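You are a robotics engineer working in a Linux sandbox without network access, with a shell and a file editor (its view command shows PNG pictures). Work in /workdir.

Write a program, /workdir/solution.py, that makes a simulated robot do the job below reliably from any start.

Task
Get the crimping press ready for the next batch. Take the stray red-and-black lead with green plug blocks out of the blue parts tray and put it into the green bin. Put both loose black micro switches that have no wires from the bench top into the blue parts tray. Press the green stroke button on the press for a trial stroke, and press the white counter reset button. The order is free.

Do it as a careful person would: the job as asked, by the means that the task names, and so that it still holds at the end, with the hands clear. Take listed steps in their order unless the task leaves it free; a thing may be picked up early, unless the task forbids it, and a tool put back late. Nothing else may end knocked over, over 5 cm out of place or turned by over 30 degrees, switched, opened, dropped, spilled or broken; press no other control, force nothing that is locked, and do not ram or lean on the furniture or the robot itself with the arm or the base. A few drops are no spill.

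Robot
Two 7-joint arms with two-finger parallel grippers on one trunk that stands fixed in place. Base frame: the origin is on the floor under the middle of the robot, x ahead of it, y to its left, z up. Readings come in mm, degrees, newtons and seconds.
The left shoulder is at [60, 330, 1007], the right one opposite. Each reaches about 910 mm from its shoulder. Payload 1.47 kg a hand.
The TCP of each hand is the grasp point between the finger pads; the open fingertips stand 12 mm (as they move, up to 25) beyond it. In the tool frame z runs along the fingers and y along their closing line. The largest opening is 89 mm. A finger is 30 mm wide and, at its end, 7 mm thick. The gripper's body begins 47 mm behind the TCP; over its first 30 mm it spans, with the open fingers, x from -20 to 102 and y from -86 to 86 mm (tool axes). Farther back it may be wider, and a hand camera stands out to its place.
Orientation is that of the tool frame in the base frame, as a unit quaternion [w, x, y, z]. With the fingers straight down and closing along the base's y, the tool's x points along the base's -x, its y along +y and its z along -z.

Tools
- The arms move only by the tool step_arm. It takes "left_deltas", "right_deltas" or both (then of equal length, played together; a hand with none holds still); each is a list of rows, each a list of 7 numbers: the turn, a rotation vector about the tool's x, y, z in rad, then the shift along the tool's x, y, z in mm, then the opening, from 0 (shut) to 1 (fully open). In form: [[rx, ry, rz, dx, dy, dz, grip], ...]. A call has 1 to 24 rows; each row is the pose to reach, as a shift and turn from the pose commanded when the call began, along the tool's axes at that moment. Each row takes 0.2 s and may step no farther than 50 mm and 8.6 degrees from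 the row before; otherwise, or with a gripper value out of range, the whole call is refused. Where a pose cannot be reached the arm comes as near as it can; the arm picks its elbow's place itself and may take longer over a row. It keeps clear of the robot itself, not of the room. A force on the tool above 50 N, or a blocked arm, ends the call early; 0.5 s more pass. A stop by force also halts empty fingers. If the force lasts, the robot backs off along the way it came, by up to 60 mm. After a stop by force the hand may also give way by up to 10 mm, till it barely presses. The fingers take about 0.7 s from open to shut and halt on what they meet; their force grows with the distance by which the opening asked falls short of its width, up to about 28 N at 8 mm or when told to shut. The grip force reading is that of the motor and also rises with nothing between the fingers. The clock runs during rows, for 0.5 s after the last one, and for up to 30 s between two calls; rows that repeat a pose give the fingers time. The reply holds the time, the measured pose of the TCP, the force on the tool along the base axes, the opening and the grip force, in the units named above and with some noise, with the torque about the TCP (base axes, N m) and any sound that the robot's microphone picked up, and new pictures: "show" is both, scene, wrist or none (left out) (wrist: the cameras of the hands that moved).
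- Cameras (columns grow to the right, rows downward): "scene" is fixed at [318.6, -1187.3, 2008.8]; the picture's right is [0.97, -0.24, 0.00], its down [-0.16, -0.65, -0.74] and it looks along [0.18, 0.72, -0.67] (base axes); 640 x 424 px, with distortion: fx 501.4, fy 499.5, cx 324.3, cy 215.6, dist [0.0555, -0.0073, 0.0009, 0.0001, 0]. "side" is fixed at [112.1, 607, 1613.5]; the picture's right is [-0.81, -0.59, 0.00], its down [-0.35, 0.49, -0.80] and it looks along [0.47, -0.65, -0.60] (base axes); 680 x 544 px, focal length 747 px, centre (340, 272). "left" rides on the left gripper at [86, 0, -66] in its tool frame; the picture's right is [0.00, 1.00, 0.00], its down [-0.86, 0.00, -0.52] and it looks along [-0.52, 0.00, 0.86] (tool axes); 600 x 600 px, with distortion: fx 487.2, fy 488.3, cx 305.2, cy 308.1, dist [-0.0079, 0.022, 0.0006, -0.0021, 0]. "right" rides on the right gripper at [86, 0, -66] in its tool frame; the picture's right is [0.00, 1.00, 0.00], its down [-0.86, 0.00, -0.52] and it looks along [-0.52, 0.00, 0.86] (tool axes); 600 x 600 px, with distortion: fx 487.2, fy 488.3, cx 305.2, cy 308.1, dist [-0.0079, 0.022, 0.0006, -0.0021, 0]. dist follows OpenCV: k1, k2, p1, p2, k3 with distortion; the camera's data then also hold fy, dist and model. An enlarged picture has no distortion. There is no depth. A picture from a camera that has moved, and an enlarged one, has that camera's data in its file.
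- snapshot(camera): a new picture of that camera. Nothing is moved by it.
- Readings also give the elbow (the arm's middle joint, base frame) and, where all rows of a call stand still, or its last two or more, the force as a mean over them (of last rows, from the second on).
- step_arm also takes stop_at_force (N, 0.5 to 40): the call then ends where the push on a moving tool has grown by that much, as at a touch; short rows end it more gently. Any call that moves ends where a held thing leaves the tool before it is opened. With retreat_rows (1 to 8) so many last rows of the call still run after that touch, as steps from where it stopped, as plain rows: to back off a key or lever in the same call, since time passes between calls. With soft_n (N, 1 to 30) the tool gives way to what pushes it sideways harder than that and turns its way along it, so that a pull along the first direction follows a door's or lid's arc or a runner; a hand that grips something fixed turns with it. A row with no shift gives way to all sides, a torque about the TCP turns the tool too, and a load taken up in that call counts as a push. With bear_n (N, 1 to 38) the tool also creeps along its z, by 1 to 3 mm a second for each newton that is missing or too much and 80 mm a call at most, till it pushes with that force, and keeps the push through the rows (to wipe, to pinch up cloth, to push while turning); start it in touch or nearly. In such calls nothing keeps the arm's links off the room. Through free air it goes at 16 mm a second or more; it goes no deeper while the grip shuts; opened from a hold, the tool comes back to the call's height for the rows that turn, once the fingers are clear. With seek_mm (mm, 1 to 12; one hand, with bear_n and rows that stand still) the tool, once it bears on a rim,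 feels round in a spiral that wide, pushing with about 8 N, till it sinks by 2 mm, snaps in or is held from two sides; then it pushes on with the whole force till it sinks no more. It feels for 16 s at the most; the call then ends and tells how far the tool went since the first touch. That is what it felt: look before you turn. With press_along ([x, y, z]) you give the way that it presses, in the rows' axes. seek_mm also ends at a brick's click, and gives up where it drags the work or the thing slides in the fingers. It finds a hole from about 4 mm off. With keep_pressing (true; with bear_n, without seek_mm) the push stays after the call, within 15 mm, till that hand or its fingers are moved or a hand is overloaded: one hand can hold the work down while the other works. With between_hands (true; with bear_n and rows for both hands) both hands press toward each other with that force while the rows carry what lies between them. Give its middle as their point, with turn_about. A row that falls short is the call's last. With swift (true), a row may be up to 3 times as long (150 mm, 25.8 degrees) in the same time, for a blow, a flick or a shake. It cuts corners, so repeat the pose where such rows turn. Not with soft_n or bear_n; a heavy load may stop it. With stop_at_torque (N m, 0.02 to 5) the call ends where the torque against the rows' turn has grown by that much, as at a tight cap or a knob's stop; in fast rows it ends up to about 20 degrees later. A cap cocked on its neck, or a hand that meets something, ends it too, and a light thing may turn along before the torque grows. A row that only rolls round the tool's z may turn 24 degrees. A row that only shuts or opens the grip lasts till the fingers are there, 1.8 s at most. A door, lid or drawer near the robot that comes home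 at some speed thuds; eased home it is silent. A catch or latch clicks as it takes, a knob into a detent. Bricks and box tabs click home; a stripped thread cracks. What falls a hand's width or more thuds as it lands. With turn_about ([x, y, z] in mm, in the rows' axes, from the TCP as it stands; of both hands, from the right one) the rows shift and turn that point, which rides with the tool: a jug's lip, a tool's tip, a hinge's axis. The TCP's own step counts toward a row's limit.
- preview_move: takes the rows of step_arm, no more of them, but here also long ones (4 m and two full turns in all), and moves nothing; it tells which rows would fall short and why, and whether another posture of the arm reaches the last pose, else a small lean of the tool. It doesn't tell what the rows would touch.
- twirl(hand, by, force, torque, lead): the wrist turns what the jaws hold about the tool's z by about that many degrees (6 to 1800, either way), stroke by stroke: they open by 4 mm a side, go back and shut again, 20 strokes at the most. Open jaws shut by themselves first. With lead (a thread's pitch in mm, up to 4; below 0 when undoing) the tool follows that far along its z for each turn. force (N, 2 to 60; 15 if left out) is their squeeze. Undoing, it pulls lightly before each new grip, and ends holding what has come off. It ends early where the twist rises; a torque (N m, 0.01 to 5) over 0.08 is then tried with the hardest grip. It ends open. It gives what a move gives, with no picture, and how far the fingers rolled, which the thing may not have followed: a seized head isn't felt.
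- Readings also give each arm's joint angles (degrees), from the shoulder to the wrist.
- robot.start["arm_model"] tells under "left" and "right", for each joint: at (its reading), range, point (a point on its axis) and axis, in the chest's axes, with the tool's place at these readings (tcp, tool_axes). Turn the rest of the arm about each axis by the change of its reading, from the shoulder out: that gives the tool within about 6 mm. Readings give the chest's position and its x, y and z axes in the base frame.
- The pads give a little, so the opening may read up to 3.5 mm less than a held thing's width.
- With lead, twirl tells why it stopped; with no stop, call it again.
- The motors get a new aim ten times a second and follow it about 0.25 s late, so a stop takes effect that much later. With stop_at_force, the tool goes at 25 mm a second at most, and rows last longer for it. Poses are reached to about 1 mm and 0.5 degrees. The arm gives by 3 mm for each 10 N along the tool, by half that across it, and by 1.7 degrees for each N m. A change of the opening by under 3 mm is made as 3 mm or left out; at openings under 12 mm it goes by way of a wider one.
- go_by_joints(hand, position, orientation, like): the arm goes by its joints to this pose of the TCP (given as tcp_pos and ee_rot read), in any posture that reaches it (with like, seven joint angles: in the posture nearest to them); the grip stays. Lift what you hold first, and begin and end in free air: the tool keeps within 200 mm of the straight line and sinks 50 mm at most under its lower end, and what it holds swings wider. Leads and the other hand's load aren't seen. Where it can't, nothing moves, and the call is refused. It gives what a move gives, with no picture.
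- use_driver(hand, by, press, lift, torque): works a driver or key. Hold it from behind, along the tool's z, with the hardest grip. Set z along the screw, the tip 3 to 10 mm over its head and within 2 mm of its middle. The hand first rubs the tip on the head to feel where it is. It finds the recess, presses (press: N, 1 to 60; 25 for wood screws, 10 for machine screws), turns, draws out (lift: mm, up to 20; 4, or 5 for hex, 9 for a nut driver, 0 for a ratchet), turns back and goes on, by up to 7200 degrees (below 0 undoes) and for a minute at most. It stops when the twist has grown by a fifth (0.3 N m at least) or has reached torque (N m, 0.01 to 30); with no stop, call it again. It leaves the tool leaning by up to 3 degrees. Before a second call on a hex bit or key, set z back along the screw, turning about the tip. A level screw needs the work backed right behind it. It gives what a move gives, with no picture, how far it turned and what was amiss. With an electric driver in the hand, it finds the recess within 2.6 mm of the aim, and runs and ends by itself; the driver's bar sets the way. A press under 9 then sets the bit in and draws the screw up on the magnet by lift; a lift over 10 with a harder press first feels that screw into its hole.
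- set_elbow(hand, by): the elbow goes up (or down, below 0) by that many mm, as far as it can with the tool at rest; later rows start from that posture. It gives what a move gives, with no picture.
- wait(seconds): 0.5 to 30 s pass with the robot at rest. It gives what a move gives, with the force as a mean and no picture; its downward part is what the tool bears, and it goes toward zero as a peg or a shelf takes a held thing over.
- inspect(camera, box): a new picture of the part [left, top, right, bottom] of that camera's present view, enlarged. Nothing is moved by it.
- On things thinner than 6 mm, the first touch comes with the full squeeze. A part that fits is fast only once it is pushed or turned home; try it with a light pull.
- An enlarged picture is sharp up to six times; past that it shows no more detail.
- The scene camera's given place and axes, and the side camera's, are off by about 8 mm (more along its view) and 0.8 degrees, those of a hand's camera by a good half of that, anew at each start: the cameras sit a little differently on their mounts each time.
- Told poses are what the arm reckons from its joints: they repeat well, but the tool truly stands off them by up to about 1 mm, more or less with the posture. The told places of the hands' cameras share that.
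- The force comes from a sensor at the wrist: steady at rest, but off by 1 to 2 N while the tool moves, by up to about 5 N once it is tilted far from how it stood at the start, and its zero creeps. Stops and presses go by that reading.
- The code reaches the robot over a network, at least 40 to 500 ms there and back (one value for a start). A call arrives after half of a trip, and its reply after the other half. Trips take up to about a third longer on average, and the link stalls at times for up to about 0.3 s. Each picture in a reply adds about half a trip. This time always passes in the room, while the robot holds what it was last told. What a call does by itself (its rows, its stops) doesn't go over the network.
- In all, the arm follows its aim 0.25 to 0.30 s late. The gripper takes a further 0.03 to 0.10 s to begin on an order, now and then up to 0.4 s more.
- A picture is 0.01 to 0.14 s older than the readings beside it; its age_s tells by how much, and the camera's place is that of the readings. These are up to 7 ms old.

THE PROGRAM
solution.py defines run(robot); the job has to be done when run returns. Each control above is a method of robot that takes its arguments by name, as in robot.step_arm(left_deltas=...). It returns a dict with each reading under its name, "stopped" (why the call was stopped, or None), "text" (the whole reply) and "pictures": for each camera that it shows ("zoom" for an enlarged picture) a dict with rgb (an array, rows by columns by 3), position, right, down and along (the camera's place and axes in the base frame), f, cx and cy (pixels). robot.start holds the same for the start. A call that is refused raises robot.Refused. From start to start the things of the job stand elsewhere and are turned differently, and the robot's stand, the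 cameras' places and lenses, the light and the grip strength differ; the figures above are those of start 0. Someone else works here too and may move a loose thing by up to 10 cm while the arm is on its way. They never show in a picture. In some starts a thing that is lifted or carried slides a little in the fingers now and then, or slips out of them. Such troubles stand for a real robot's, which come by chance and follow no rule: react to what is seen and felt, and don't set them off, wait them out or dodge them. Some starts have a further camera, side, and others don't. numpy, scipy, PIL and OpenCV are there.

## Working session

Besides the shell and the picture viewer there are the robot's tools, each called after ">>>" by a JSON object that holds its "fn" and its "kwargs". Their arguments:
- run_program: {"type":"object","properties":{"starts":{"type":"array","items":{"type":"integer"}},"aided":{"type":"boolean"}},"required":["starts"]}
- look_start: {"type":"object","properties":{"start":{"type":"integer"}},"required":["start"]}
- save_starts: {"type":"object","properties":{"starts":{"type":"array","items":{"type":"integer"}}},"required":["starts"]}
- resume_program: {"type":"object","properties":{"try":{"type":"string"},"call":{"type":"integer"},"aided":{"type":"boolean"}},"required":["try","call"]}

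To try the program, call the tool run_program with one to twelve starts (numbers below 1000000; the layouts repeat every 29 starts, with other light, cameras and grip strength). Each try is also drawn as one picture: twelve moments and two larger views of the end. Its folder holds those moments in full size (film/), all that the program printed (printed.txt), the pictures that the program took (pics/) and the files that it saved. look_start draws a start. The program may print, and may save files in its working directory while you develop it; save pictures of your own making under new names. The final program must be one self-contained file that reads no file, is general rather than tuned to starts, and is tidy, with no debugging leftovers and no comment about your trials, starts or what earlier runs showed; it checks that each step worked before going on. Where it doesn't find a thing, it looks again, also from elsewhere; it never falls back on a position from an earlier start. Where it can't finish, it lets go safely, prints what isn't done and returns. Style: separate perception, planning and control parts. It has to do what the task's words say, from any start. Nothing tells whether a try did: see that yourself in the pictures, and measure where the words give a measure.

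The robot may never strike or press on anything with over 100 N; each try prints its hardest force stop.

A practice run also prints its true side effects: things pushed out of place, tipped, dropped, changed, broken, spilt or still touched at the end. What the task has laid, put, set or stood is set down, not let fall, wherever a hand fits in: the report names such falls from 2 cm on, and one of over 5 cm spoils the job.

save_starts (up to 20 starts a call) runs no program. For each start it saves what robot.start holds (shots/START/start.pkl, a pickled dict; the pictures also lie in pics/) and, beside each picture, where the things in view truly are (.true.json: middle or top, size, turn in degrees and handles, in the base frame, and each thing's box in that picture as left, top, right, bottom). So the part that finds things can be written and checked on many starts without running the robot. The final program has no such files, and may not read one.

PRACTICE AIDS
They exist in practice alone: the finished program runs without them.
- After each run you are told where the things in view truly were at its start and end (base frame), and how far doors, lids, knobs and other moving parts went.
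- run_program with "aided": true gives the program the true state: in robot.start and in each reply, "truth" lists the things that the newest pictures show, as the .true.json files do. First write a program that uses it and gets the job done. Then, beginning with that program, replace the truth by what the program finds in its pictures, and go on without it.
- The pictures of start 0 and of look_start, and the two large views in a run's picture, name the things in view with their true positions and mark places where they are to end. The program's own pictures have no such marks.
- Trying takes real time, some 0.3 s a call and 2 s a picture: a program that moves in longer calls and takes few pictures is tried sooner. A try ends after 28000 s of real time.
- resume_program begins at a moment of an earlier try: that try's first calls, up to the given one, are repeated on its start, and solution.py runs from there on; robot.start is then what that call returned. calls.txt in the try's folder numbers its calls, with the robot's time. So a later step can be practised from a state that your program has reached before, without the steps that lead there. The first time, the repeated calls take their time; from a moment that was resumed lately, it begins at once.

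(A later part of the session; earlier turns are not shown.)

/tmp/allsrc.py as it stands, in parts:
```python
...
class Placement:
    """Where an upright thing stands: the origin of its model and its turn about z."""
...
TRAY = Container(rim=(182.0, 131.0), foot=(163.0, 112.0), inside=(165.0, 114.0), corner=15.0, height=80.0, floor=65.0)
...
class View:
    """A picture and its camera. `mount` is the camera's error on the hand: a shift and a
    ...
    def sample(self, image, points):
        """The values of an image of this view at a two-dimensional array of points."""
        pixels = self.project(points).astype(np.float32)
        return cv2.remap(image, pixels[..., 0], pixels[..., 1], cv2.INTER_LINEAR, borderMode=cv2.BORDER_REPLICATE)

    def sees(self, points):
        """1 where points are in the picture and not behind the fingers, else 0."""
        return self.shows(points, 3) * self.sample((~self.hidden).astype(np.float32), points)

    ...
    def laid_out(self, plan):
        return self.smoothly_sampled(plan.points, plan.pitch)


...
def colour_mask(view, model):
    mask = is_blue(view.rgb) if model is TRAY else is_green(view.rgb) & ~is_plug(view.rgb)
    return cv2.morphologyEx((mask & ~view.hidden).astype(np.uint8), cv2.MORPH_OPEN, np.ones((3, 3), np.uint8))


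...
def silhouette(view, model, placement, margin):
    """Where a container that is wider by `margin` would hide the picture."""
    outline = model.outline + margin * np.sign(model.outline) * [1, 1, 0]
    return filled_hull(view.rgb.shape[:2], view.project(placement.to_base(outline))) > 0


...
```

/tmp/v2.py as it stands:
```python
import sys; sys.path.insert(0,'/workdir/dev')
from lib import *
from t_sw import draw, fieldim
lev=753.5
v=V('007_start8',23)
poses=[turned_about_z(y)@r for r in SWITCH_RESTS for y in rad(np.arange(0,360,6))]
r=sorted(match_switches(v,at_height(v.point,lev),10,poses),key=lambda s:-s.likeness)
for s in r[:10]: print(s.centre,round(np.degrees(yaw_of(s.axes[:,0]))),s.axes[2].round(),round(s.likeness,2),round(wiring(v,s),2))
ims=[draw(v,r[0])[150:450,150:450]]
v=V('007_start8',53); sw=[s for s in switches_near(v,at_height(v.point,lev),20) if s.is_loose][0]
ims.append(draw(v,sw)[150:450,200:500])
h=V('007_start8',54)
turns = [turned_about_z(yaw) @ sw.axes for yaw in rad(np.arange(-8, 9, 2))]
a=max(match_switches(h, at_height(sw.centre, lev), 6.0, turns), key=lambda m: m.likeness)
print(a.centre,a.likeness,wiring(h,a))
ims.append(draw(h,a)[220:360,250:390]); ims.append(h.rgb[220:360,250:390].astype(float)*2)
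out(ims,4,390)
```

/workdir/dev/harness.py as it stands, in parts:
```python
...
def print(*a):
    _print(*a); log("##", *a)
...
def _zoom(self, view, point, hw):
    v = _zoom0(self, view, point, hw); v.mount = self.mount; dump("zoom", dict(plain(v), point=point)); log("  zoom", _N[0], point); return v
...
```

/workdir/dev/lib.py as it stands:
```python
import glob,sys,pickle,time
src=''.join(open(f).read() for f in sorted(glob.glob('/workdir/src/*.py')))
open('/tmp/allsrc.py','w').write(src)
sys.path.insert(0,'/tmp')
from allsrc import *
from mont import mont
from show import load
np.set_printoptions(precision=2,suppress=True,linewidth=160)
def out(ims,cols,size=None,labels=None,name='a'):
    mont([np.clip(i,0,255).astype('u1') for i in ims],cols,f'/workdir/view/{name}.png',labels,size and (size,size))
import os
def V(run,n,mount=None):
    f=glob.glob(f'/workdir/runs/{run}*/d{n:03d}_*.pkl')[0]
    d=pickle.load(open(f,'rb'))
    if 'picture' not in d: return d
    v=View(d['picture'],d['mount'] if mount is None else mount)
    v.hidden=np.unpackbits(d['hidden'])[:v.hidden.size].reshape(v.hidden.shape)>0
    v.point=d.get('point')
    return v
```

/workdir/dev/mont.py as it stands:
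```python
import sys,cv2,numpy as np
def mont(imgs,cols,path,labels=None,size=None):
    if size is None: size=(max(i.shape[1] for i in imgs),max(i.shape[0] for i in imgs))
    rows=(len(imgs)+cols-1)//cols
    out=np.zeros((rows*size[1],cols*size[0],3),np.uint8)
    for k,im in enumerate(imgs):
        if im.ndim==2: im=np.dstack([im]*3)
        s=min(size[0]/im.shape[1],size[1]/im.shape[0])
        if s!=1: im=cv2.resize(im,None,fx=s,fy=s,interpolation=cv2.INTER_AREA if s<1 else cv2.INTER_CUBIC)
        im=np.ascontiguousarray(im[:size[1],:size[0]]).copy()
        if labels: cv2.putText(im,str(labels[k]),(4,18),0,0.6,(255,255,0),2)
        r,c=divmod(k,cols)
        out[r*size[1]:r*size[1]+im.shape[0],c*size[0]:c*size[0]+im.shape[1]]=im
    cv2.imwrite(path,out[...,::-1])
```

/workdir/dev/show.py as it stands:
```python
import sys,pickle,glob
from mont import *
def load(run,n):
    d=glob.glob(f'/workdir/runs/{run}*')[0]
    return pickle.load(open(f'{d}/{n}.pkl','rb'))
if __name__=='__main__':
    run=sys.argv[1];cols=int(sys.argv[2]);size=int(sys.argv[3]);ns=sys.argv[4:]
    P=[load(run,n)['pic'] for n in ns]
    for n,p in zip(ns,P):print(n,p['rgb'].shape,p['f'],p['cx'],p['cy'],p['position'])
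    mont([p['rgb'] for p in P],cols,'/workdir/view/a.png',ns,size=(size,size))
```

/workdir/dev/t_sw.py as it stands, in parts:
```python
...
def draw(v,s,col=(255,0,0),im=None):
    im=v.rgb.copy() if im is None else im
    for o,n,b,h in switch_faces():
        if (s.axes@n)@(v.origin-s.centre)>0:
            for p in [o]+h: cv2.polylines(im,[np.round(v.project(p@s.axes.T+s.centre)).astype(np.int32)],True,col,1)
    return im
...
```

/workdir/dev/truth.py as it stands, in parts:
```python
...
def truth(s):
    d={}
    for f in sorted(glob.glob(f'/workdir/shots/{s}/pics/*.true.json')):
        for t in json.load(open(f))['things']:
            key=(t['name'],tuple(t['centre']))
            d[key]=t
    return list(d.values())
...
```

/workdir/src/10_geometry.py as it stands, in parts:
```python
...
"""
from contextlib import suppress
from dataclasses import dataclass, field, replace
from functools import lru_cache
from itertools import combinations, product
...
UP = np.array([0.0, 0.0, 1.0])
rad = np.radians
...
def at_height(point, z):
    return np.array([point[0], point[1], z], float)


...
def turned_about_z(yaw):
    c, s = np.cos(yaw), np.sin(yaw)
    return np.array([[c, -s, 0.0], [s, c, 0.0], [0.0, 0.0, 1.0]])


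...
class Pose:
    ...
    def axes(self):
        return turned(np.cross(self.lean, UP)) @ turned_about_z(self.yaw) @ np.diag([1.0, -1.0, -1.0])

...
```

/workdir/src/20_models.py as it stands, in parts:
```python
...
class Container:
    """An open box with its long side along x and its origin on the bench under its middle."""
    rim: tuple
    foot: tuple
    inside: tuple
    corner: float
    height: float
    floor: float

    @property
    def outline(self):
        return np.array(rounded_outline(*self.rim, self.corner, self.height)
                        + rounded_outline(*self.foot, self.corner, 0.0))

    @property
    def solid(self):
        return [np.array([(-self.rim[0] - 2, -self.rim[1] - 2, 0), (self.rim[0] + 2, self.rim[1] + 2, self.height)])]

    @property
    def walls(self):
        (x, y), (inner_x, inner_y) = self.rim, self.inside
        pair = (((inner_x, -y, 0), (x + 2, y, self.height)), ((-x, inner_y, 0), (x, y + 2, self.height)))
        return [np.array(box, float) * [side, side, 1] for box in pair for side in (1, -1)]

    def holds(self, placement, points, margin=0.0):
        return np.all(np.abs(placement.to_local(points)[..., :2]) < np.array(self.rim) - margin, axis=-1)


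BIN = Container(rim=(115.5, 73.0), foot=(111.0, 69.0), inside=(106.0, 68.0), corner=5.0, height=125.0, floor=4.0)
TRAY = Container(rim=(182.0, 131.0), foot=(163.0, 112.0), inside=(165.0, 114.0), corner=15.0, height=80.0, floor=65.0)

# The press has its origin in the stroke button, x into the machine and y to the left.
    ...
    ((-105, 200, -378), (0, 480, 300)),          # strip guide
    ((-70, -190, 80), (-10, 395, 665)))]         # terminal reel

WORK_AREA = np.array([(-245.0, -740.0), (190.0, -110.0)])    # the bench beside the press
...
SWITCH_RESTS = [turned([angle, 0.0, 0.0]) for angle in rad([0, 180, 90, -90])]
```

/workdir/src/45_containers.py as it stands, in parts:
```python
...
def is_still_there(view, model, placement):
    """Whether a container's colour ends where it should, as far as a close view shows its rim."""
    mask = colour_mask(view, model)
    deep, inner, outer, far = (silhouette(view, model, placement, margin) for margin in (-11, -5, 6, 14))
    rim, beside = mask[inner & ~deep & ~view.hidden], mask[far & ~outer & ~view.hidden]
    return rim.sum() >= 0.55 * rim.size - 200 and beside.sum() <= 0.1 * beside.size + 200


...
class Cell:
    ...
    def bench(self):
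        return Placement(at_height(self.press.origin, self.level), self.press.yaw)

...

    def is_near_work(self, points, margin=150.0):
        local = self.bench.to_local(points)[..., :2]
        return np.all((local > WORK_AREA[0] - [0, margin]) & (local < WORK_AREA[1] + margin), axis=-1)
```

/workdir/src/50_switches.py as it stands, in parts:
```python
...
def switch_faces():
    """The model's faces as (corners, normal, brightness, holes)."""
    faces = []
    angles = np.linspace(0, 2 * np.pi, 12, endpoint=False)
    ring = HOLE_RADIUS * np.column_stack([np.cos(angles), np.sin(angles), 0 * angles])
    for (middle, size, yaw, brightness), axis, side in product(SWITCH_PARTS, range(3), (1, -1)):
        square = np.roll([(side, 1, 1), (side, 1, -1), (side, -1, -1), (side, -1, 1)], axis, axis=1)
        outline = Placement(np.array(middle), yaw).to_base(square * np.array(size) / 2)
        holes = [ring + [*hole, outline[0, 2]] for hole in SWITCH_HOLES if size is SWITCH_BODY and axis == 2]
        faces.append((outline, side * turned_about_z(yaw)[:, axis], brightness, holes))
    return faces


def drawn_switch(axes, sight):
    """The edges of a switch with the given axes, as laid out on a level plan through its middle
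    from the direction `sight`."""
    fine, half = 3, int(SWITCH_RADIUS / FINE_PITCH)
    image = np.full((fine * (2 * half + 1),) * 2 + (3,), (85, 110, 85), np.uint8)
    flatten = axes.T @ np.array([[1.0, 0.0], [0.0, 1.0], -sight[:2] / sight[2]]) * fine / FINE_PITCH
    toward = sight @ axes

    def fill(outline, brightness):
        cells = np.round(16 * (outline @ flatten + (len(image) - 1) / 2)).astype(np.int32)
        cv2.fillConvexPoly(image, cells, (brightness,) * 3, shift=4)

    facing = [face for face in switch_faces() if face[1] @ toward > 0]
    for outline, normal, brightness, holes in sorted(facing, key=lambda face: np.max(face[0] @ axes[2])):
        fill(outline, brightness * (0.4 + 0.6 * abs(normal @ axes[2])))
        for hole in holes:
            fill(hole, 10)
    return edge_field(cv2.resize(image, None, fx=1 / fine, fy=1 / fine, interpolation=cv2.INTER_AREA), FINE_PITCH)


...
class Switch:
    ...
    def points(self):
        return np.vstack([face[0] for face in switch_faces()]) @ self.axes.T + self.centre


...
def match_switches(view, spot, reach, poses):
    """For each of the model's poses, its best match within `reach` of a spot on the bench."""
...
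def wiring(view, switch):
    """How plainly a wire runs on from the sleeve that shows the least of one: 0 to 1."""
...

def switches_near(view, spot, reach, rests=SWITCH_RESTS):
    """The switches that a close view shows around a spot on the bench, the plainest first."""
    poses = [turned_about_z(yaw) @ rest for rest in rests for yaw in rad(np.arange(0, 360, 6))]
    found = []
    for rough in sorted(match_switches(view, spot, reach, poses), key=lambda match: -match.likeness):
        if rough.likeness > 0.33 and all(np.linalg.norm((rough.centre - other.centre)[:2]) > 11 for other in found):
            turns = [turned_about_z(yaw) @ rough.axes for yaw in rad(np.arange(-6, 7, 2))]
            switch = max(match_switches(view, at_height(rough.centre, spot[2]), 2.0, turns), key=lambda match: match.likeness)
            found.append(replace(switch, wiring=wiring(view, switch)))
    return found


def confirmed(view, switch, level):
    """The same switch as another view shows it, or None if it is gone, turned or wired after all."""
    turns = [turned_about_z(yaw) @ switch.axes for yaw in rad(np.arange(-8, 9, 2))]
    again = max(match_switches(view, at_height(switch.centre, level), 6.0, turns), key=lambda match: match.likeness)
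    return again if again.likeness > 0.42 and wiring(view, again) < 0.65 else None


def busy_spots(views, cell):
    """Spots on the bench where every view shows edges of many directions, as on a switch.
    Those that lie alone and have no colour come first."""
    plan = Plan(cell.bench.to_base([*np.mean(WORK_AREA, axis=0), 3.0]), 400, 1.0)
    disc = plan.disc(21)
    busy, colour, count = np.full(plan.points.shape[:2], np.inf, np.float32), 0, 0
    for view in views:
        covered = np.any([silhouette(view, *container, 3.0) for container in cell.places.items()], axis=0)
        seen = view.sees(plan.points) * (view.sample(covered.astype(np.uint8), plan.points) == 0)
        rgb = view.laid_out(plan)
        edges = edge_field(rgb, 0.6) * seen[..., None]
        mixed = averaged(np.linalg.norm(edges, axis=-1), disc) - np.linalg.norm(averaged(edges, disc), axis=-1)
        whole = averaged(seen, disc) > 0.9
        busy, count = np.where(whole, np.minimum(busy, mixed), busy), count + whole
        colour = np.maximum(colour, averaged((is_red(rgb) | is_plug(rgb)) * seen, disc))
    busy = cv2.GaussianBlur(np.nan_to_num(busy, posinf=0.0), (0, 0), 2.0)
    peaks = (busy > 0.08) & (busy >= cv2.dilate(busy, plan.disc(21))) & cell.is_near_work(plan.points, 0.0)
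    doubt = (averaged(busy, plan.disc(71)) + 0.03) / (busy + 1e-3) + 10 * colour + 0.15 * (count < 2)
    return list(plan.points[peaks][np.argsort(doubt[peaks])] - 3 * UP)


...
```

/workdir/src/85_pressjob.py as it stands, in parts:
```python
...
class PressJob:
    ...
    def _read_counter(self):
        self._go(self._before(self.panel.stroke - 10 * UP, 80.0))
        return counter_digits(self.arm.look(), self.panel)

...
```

View /workdir/view/a.png

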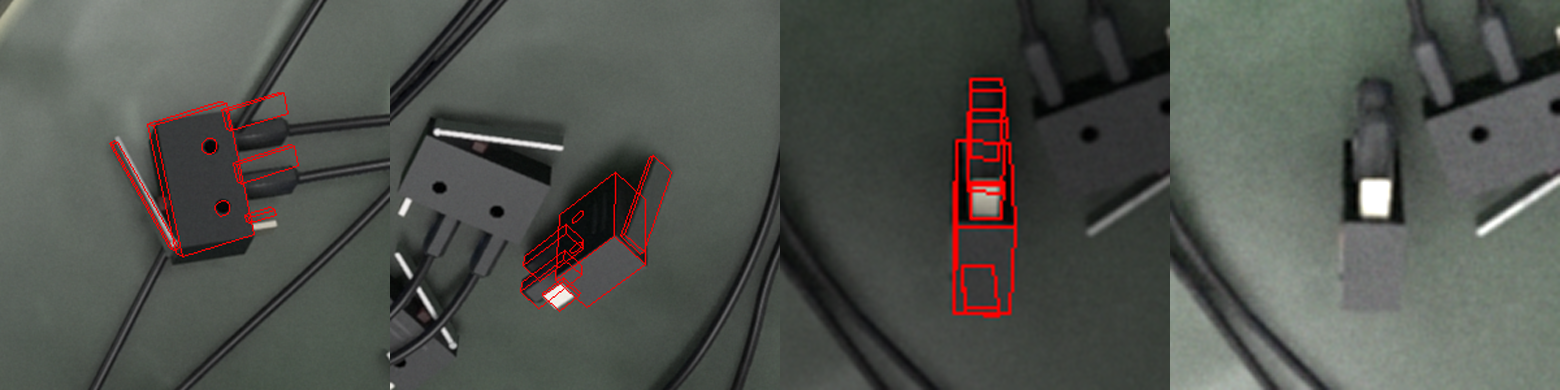

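```bash
cd /workdir && grep -n -E 'plan_switch_grasp|##|stopped|confirmed|plan_into_tray' runs/007_start27*/log.txt | cut -c1-260; n=$(grep -n 'stopped' runs/007_start27*/log.txt | grep -v 'left the tool' | head -1 | cut -d: -f1); sed -n "$((n-14)),$((n+6))p" runs/007_start27*/log.txt | cut -c1-330
```

```text
130:> plan_switch_grasp 0.5s [ 452.3 -331.5  771.9] y98 lean[-0.  0.] o32.3 w20.3
134:> confirmed 0.0s [ 452.3 -331.5  750.5] y-82 up[0. 0. 1.] s0.61 w1.00
141:> plan_into_tray 0.0s [ 719.1 -160.1  837.2] y98 lean[0. 0.]
153:> plan_into_tray 0.0s [ 720.3 -158.2  837.2] y-77 lean[0. 0.]
174:> plan_switch_grasp 0.5s [440.1 -86.9 772.1] y54 lean[0. 0.] o27.3 w20.3
178:> confirmed 0.0s [443.1 -83.3 750.5] y54 up[0. 0. 1.] s0.60 w1.00
185:> plan_into_tray 0.0s [689.4 -14.8 837.2] y54 lean[0. 0.]
186:## switch: there is no free way
239:> plan_switch_grasp 0.5s [446.  -78.8 771.9] y54 lean[0. 0.] o32.3 w20.3
243:> confirmed 0.0s [443.1 -82.9 750.5] y54 up[0. 0. 1.] s0.60 w1.00
250:> plan_into_tray 0.0s [691.1 -16.6 837.2] y54 lean[0. 0.]
251:## switch: there is no free way
288:> plan_switch_grasp 0.5s [444.7 -82.7 772.1] y54 lean[0. 0.] o27.3 w20.3
292:> confirmed 0.0s [443.9 -83.1 750.5] y54 up[0. 0. 1.] s0.61 w1.00
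296:  r t487 n3 [444.1 -83.1 777.9] y54 l0 m0.6 [ 145  -45 -109  127  -58   52   18] F [ 0.6 -0.1  0.1] w20.4 e [ 267 -417 1202]  stopped in row 1 (right hand): the force on the tool passed its limit at 50 N (the readings are from after the stop); the commande
299:> plan_into_tray 0.0s [690.7 -16.6 837.2] y54 lean[0. 0.]
300:## switch: there is no free way
333:> plan_switch_grasp 0.5s [442.5 -86.3 771.9] y54 lean[0. 0.] o32.3 w20.3
337:> confirmed 0.0s [445.5 -83.1 750.5] y54 up[0. 0. 1.] s0.61 w1.00
344:> plan_into_tray 0.0s [698.4 -52.3 837.2] y54 lean[0. 0.]
347:  r t580 n5 [648.9 -74.7 889.3] y54 l0 m55.9 [ 164  -60 -109   72  -56   83   -4] F [ 0.6 -0.1  0. ] w0.0 e [ 327 -353 1136] thud stopped in row 4 (right hand): the held thing left the tool; the commanded pose is now the measured one
348:## switch: it slipped out of the fingers
387:> plan_switch_grasp 0.7s [561.5 -90.7 771.4] y247 lean[ 0. -0.] o38.0 w26.0
391:> confirmed 0.0s [566.3 -86.7 750.5] y-8 up[0. 0. 1.] s0.66 w1.00
400:> plan_into_tray 0.0s [699.  -53.  836.9] y-113 lean[0. 0.]
416:## The press is ready.
> switches_near 0.9s [[ 521.1 -159.5  750.5] y-60 up[0. 0. 1.] s0.77 w0.94]1
  zoom 65 [ 461.5 -118.5  747.3]
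> switches_near 1.0s [[ 462.3 -120.9  750.5] y-92 up[0. 0. 1.] s0.72 w0.89]1
  zoom 66 [441.5 -85.5 747.3]
> switches_near 1.0s [[444.7 -82.7 750.5] y54 up[0. 0. 1.] s0.73 w0.01]1
> switches_near 0.8s [[444.7 -82.7 750.5] y54 up[0. 0. 1.] s0.73 w0.01; [ 462.3 -121.1  750.5] y-92 up[0. 0. 1.] s0.70 w0.89; [ 461.9 -105.1  750.6] y0 up[ 0.  0. -1.] s0.31 w0.01]3
> plan_switch_grasp 0.5s [444.7 -82.7 772.1] y54 lean[0. 0.] o27.3 w20.3
  r t476 n3 [ 575.1 -135.9 1001.7] y21 l9 m0.6 [132 -34 -94 102 -39  70  26] F [ 0.6 -0.3  0. ] w26.8 e [ 211 -420 1247]  
  r t478 n7 [444.4 -83.  832.5] y54 l0 m0.6 [ 138  -42 -100  126  -50   58   14] F [ 0.6 -0.4  0.3] w26.8 e [ 245 -426 1220]  
  look 67
> confirmed 0.0s [443.9 -83.1 750.5] y54 up[0. 0. 1.] s0.61 w1.00
  r t480 n3 [443.7 -83.1 789.8] y54 l0 m0.5 [ 143  -44 -107  127  -56   53   17] F [ 0.5 -0.1  0.1] w26.8 e [ 262 -419 1207]  
  r t484 n23 [444.  -83.2 776.7] y54 l0 m13.6 [ 145  -45 -110  127  -58   52   18] F [ 0.3 -0.7  1.3] w26.8 e [ 268 -416 1202]  STOP
  r t486 n3 [444.  -83.1 777.7] y54 l0 m0.2 [ 145  -45 -109  127  -58   52   18] F [ 0.5 -0.3  0. ] w26.8 e [ 267 -417 1202]  
  r t487 n3 [444.1 -83.1 777.9] y54 l0 m0.6 [ 145  -45 -109  127  -58   52   18] F [ 0.6 -0.1  0.1] w20.4 e [ 267 -417 1202]  stopped in row 1 (right hand): the force on the tool passed its limit at 50 N (the readings are from after the stop); the commanded pose is now the measured one
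  r t490 n8 [443.5 -83.4 792.2] y54 l0 m0.7 [ 143  -44 -107  127  -56   53   17] F [ 0.7 -0.2  0. ] w20.4 e [ 261 -419 1208]  
  r t491 n3 [444.2 -83.1 831.8] y54 l0 m0.5 [ 138  -41 -100  126  -51   58   15] F [ 0.6 -0.2 -0.3] w20.4 e [ 244 -424 1221]  
> plan_into_tray 0.0s [690.7 -16.6 837.2] y54 lean[0. 0.]
## switch: there is no free way
  r t497 n24 [444.7 -83.  777.6] y54 l0 m15.7 [ 145  -45 -110  127  -58   52   18] F [ 0.5 -0.4  0.6] w20.4 e [ 268 -416 1202]  STOP
  r t499 n3 [444.8 -83.  777.6] y54 l0 m0.3 [ 145  -45 -110  127  -58   52   18] F [ 0.6 -0.2  0.1] w20.4 e [ 268 -416 1202]  
```

```bash
cd /workdir && ls runs/007_start27*/ | grep -v pkl; grep -n -i -B1 -A1 'limit' runs/007_start27*/calls.txt | cut -c1-400 | head; cd dev; cat > /tmp/v3.py <<'E'
import sys; sys.path.insert(0,'/workdir/dev')
from lib import *
ims=[V('007_start27',66).rgb,V('007_start27',67).rgb[150:500,130:480]]
import glob
print(sorted(os.path.basename(f) for f in glob.glob('/workdir/runs/007_start27*/d0[67]*')))
out(ims,2,700)
E
python3 /tmp/v3.py
```

```text
calls.txt
film
film.png
log.txt
pics
printed.txt
solution.py
['d060_look_right.pkl', 'd061_look_right.pkl', 'd062_cal.pkl', 'd063_look_right.pkl', 'd064_zoom.pkl', 'd065_zoom.pkl', 'd066_zoom.pkl', 'd067_look_right.pkl', 'd068_look_right.pkl', 'd069_look_right.pkl', 'd070_look_right.pkl', 'd071_look_right.pkl', 'd072_look_right.pkl', 'd073_look_right.pkl', 'd074_look_right.pkl', 'd075_cal.pkl', 'd076_look_right.pkl', 'd077_zoom.pkl', 'd078_zoom.pkl', 'd079_look_right.pkl']
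```

View /workdir/view/a.png

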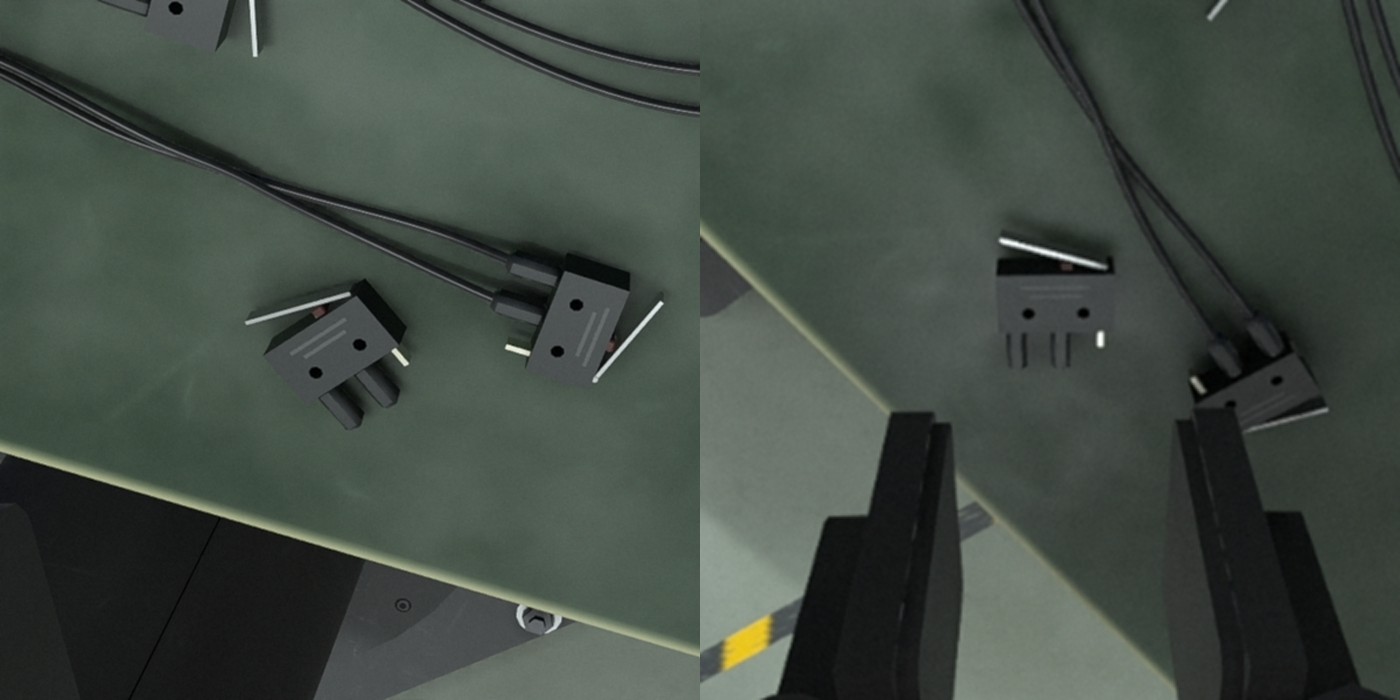

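```bash
cd /workdir
for s in 7 27; do grep -n -B1 'is_still_there.*False' runs/007_start${s}/log.txt; done; grep -n -B1 'counter_is_zero.*False' runs/007_start14/log.txt; grep -n -B4 -A3 'left the tool' runs/007_start21/log.txt | cut -c1-200
```

```text
180-  look 31
181:> is_still_there 0.0s False
145-  look 26
146:> is_still_there 0.0s False
40-  look 8
41:> counter_is_zero 0.0s False
142-  r t206 n7 [ 675.6 -260.   789.7] y-80 l0 m0.5 [ 41  52 -47  87  41  60  63] F [-0.1  0.  -0.2] w20.4 e [ 277 -194 1159]  
143-  r t208 n4 [ 674.7 -258.6  836.8] y-80 l0 m0.7 [ 42  48 -49  86  38  64  66] F [-0.2  0.3 -0.3] w20.4 e [ 265 -199 1178]  
144-> plan_into_tray 0.0s [ 719.2 -109.8  841.7] y-80 lean[0. 0.]
145-  r t209 n2 [ 674.3 -259.   920.3] y-80 l0 m0.7 [ 42  42 -52  80  33  73  69] F [-0.1 -0.3 -0.8] w20.4 e [ 252 -213 1203]  
146:  r t211 n4 [ 708.2 -146.3  921.4] y-80 l0 m38.1 [ 39  54 -47  56  37  82  81] F [-0.3  0.2  0.3] w0.0 e [ 285 -198 1151]  stopped in row 4 (right hand): the held thing left the tool; the commande
147-## switch: it slipped out of the fingers
148-  r t212 n3 [ 708.3 -146.6  921.5] y-80 l0 m0.3 [ 39  54 -47  57  37  82  81] F [-0.1  0.2  0.1] w6.0 e [ 284 -198 1151]  
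149-  r t214 n2 [ 708.4 -146.3  946.9] y-80 l0 m0.5 [ 37  53 -47  52  36  86  82] F [ 0.  -0.2  0.2] w6.0 e [ 287 -205 1154]  
```

```bash
cd /workdir/dev; grep -n -E '^(>|##|  look|  zoom)' ../runs/007_start21/log.txt | sed -n '/slipped/,$p' | grep -v leads_near | cut -c1-160 | head -24; cat > /tmp/v4.py <<'E'
import sys; sys.path.insert(0,'/workdir/dev')
from lib import *
def cal(run):
    f=sorted(glob.glob(f'/workdir/runs/{run}/d*_cal.pkl'))[0]; return pickle.load(open(f,'rb'))
ims=[]
for run,n in (('007_start7',31),('007_start27',26)):
    v=V(run,n); c=cal(run); p=Placement(*c['places']['tray'])
    mask=colour_mask(v,TRAY)
    deep, inner, outer, far = (silhouette(v, TRAY, p, m) for m in (-11, -5, 6, 14))
    rim, beside = mask[inner & ~deep & ~v.hidden], mask[far & ~outer & ~v.hidden]
    print(rim.sum(),rim.size,beside.sum(),beside.size)
    im=v.rgb.copy(); im[inner&~deep,0]=200; im[far&~outer,1]=200; ims.append(im)
ims.append(V('007_start14',8).rgb)
out(ims,3,520)
E
python3 /tmp/v4.py
```

```text
147:## switch: it slipped out of the fingers
154:  look 24
156:  look 25
158:  look 26
161:  look 27
164:  look 28
166:  look 29
168:  look 30
169:> find_container 0.3s [753.8  10.5 751.9] 101.8
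170:> find_container 0.2s [ 536.7 -587.   751.9] 144.5
171:> busy_spots 2.4s [[ 517.  -106.6  751.9]; [456.  -62.6 751.9]; [464.  133.4 751.9]; [512.    6.4 751.9]; [ 715.  -194.6  751.9]; [425.  122.4 751.9]]27
175:  look 32
176:  zoom 33 [ 517.  -106.6  751.9]
177:> switches_near 1.0s [[ 520.2 -109.4  755.1] y-60 up[0. 0. 1.] s0.71 w0.96; [515.4 -96.6 762.1] y-72 up[0. 1. 0.] s0.33 w0.75]2
178:  zoom 34 [456.  -62.6 751.9]
179:> switches_near 1.0s [[456.4 -69.  755.1] y-94 up[0. 0. 1.] s0.70 w0.87; [467.6 -76.2 762.1] y-90 up[0. 1. 0.] s0.34 w0.90]2
183:  look 35
184:  zoom 36 [464.  133.4 751.9]
185:> switches_near 0.9s []0
186:  zoom 37 [512.    6.4 751.9]
187:> switches_near 1.0s [[500.    4.8 755.2] y-90 up[ 0.  0. -1.] s0.69 w0.92; [522.8  14.8 755.2] y-98 up[ 0.  0. -1.] s0.65 w0.88]2
191:  look 38
192:  zoom 39 [ 715.  -194.6  751.9]
193:> switches_near 1.0s []0
14358 14513 3822 15809
3556 7169 0 5155
```

View /workdir/view/a.png

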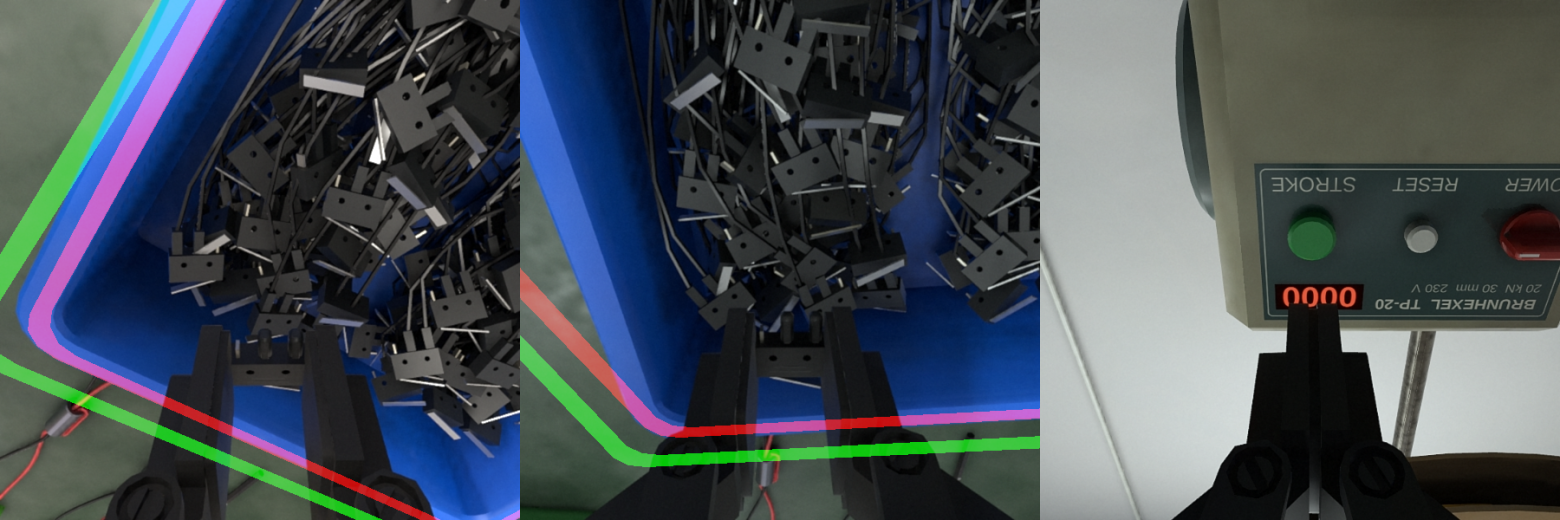

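```bash
cd /workdir && python3 - <<'E'
import re
def sub(f,a,b):
    s=open(f).read(); assert s.count(a)==1,(f,a,s.count(a)); open(f,'w').write(s.replace(a,b))

# --- models
f='src/20_models.py'
sub(f,'''    """An open box with its long side along x and its origin on the bench under its middle."""
    rim: tuple
    foot: tuple
    inside: tuple
    corner: float
    height: float
    floor: float
''','''    """An open box with its long side along x and its origin on the bench under its middle.
    Sizes are half lengths. `play` is how far it may stand off its known place without harm."""
    rim: tuple
    foot: tuple
    inside: tuple
    corner: float
    height: float
    floor: float
    play: float
''')
sub(f,'''    @property
    def solid(self):
        return [np.array([(-self.rim[0] - 2, -self.rim[1] - 2, 0), (self.rim[0] + 2, self.rim[1] + 2, self.height)])]

''','')
sub(f,'''BIN = Container(rim=(115.5, 73.0), foot=(111.0, 69.0), inside=(106.0, 68.0), corner=5.0, height=125.0, floor=4.0)
TRAY = Container(rim=(182.0, 131.0), foot=(163.0, 112.0), inside=(165.0, 114.0), corner=15.0, height=80.0, floor=65.0)
''','''BIN = Container(rim=(115.5, 73), foot=(111, 69), inside=(106, 68), corner=5, height=125, floor=4, play=5.5)
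TRAY = Container(rim=(182, 131), foot=(163, 112), inside=(165, 114), corner=15, height=80, floor=65, play=13)
''')
sub(f,'''    ((-70, -190, 80), (-10, 395, 665)))]         # terminal reel
''','''    ((-70, -190, 222), (-10, 395, 522)),         # terminal reel, in three steps
    ((-70, -148, 122), (-10, 353, 622)),
    ((-70, -48, 80), (-10, 253, 665)))]
''')

# --- containers
f='src/45_containers.py'
sub(f,'''    deep, inner, outer, far = (silhouette(view, model, placement, margin) for margin in (-11, -5, 6, 14))
''','''    deep, inner, outer, far = (silhouette(view, model, placement, margin)
                               for margin in (-model.play - 6, -model.play, model.play, model.play + 8))
''')
sub(f,'''    def is_near_work(self''','''    def bench_view(self, view):
        """The view with the containers counted among what hides the bench."""
        masked = copy(view)
        masked.hidden = np.any([view.hidden] + [silhouette(view, *container, 3.0)
                                                for container in self.places.items()], axis=0)
        return masked

    def is_near_work(self''')
sub('src/10_geometry.py','from contextlib import suppress\n','from contextlib import suppress\nfrom copy import copy\n')

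# --- switches
f='src/50_switches.py'
sub(f,'''    """The model's faces as (corners, normal, brightness, holes)."""''','''    """The model's faces as (corners, normal, brightness, holes, middle of their part)."""''')
sub(f,'''        faces.append((outline, side * turned_about_z(yaw)[:, axis], brightness, holes))''','''        faces.append((outline, side * turned_about_z(yaw)[:, axis], brightness, holes, middle))''')
sub(f,'''    facing = [face for face in switch_faces() if face[1] @ toward > 0]
    for outline, normal, brightness, holes in sorted(facing, key=lambda face: np.max(face[0] @ axes[2])):
''','''    def nearness(face):
        x, y, _ = face[4]
        return np.sign(x) * toward[0], y * toward[1]

    facing = [face for face in switch_faces() if face[1] @ toward > 0]
    for outline, normal, brightness, holes, _ in sorted(facing, key=nearness):
''')
sub(f,'''def confirmed(view, switch, level):
    """The same switch as another view shows it, or None if it is gone, turned or wired after all."""
    turns = [turned_about_z(yaw) @ switch.axes for yaw in rad(np.arange(-8, 9, 2))]
    again = max(match_switches(view, at_height(switch.centre, level), 6.0, turns), key=lambda match: match.likeness)
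    return again if again.likeness > 0.42 and wiring(view, again) < 0.65 else None
''','''def seen_again(view, switch, level):
    """The switch as the view from over it places it, or None if it is gone.
    It is taken to be where it was if the view does not show enough of that place."""
    if view.sees(switch.points[None]).mean() < 0.7:
        return switch
    again = refined(view, switch, level, reach=6.0)
    return again if again.likeness > 0.3 else None
''')
sub(f,'''def switches_near(view, spot, reach, rests=SWITCH_RESTS):''','''def refined(view, switch, level, reach):
    """The best match that is shifted and turned only a little from the given one."""
    turns = [turned_about_z(yaw) @ switch.axes for yaw in rad(np.arange(-8, 9, 2))]
    return max(match_switches(view, at_height(switch.centre, level), reach, turns), key=lambda match: match.likeness)


def switches_near(view, spot, reach, rests=SWITCH_RESTS):''')
sub(f,'''            turns = [turned_about_z(yaw) @ rough.axes for yaw in rad(np.arange(-6, 7, 2))]
            switch = max(match_switches(view, at_height(rough.centre, spot[2]), 2.0, turns), key=lambda match: match.likeness)
''','''            switch = refined(view, rough, spot[2], reach=2.0)
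''')
sub(f,'''        covered = np.any([silhouette(view, *container, 3.0) for container in cell.places.items()], axis=0)
        seen = view.sees(plan.points) * (view.sample(covered.astype(np.uint8), plan.points) == 0)
        rgb = view.laid_out(plan)
''','''        rgb, seen = view.laid_out(plan), cell.bench_view(view).sees(plan.points)
''')
sub('src/85_pressjob.py','self.panel.stroke - 10 * UP, 80.0','self.panel.stroke + 5 * UP, 80.0')
E
sed -i 's/for o,n,b,h in switch_faces/for o,n,b,h,_ in switch_faces/' dev/t_sw.py; cd dev; python3 /tmp/v2.py | tail -1
cat > /tmp/v5.py <<'E'
# all "loose" verdicts in all zooms of run 007, against the truth
import sys; sys.path.insert(0,'/workdir/dev')
from lib import *
from truth import truth
from multiprocessing import Pool
def job(a):
    run,n,lev,tr=a
    v=V(run+'/',n) if 0 else V(run,n)
    o=[]
    for s in switches_near(v,at_height(v.point,lev),20):
        d=min(np.linalg.norm((s.centre-t)[:2]) for t in tr)
        o.append((run,n,d<8,round(s.likeness,2),round(s.wiring,2),s.centre.round(),s.axes[2].round()))
    return o
t=truth(8); print({k:v for k,v in list(t.items())[:3]} if isinstance(t,dict) else t[:3])
E
python3 /tmp/v5.py | cut -c1-600; nproc; cat truth.py
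```

```text
[430.39   1.99 763.7 ] 0.43888241052627563 0.12045842409133911
[{'name': 'ferrite of the front lead', 'centre': [669.0, -19.0, 822.0], 'size': [29.0, 16.0, 14.0], 'yaw': -73.0, 'tilt': 1, 'foot_top_z': [815.0, 829.0], 'box': [389, 311, 403, 321]}, {'name': 'parts bin', 'centre': [452.0, -551.0, 812.0], 'size': [150.0, 235.0, 125.0], 'yaw': -59.0, 'tilt': 0, 'foot_top_z': [750.0, 875.0], 'handles': [[354.0, -610.0, 815.0]], 'box': [291, 387, 488, 544]}, {'name': 'spare micro switch', 'centre': [425.0, -103.0, 753.0], 'size': [27.0, 20.0, 7.0], 'yaw': -26.0, 'tilt': 0, 'foot_top_z': [750.0, 757.0], 'box': [293, 370, 307, 378]}]
2
import json,glob,pickle,os
def truth(s):
    d={}
    for f in sorted(glob.glob(f'/workdir/shots/{s}/pics/*.true.json')):
        for t in json.load(open(f))['things']:
            key=(t['name'],tuple(t['centre']))
            d[key]=t
    return list(d.values())
def start(s):
    return pickle.load(open(f'/workdir/shots/{s}/start.pkl','rb'))
if __name__=='__main__':
    for s in sorted(int(x) for x in os.listdir('/workdir/shots')):
        st=start(s)
        print('---',s,list(st['pictures']),st['left_tcp_pos'],st['right_tcp_pos'],st['chest position'])
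        for t in sorted(truth(s),key=lambda t:t['name']):
            if t['name'] in('terminal reel','press ram'):continue
            print('   ',t['name'],t['centre'],t.get('size',''),t.get('yaw',''),t.get('tilt',''),t.get('axis',''),t.get('now',''))
```

```bash
cd /workdir/dev; cat > t_loose.py <<'E'
# all matches in all zooms of a run, against the truth
from lib import *
from truth import truth
from multiprocessing import Pool
def job(a):
    f,lev,tr=a
    d=pickle.load(open(f,'rb')); v=View(d['picture'],d['mount']); v.hidden=np.unpackbits(d['hidden'])[:v.hidden.size].reshape(v.hidden.shape)>0
    o=[]
    for s in switches_near(v,at_height(d['point'],lev),20):
        dd=min([np.linalg.norm((s.centre-t)[:2]) for t in tr]+[99])
        o.append((f.split('/')[-2],f.split('/')[-1][:4],dd<8,round(s.likeness,2),round(s.wiring,2),s.centre.round(),s.axes[2].round()))
    return o
if __name__=='__main__':
    jobs=[]
    for d in sorted(glob.glob(f'/workdir/runs/{sys.argv[1]}*')):
        s=int(d.split('start')[-1]); tr=[t['centre'] for t in truth(s%29) if 'switch' in t['name'] and 'spare' in t['name'] or 'loose' in t['name']]
        lev=pickle.load(open(sorted(glob.glob(d+'/d*_cal.pkl'))[0],'rb'))['level']
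        jobs+=[(f,lev,tr) for f in sorted(glob.glob(d+'/d*_zoom.pkl'))]
    print(len(jobs))
    R=[x for o in Pool(2).map(job,jobs) for x in o]
    print('true', sorted((r[3],r[4]) for r in R if r[2]))
    for r in R:
        if not r[2] and r[3]>0.41 and r[4]<0.55: print('false',r)
E
OMP_NUM_THREADS=1 python3 t_loose.py 007 | cut -c1-900
```

```text
178
true [(0.51, 0.03), (0.51, 0.28), (0.54, 0.02), (0.55, 0.03), (0.56, 0.14), (0.65, 0.01), (0.66, 0.02), (0.66, 0.11), (0.67, 0.0), (0.67, 0.0), (0.67, 0.04), (0.68, 0.0), (0.68, 0.0), (0.68, 0.0), (0.68, 0.01), (0.68, 0.01), (0.68, 0.01), (0.68, 0.02), (0.68, 0.08), (0.69, 0.0), (0.69, 0.01), (0.69, 0.07), (0.7, 0.01), (0.7, 0.04), (0.7, 0.04), (0.7, 0.07), (0.71, 0.01), (0.71, 0.01), (0.72, 0.0), (0.72, 0.04), (0.73, 0.0), (0.73, 0.01), (0.73, 0.04), (0.74, 0.01), (0.74, 0.01), (0.74, 0.04), (0.74, 0.06), (0.75, 0.0), (0.75, 0.01), (0.75, 0.05), (0.76, 0.09), (0.77, 0.0), (0.79, 0.07)]
false ('007_start21', 'd061', np.False_, 0.52, 0.0, array([ 743., -251.,  755.]), array([0., 0., 1.]))
false ('007_start27', 'd094', False, 0.72, 0.0, array([567., -87., 751.]), array([0., 0., 1.]))
false ('007_start8', 'd023', np.False_, 0.49, 0.04, array([389.,  59., 757.]), array([ 0.,  0., -1.]))
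false ('007_start8', 'd113', np.False_, 0.49, 0.03, array([389.,  59., 757.]), array([ 0.,  0., -1.]))
false ('007_start8', 'd190', np.False_, 0.49, 0.03, array([390.,  59., 757.]), array([ 0.,  0., -1.]))
```

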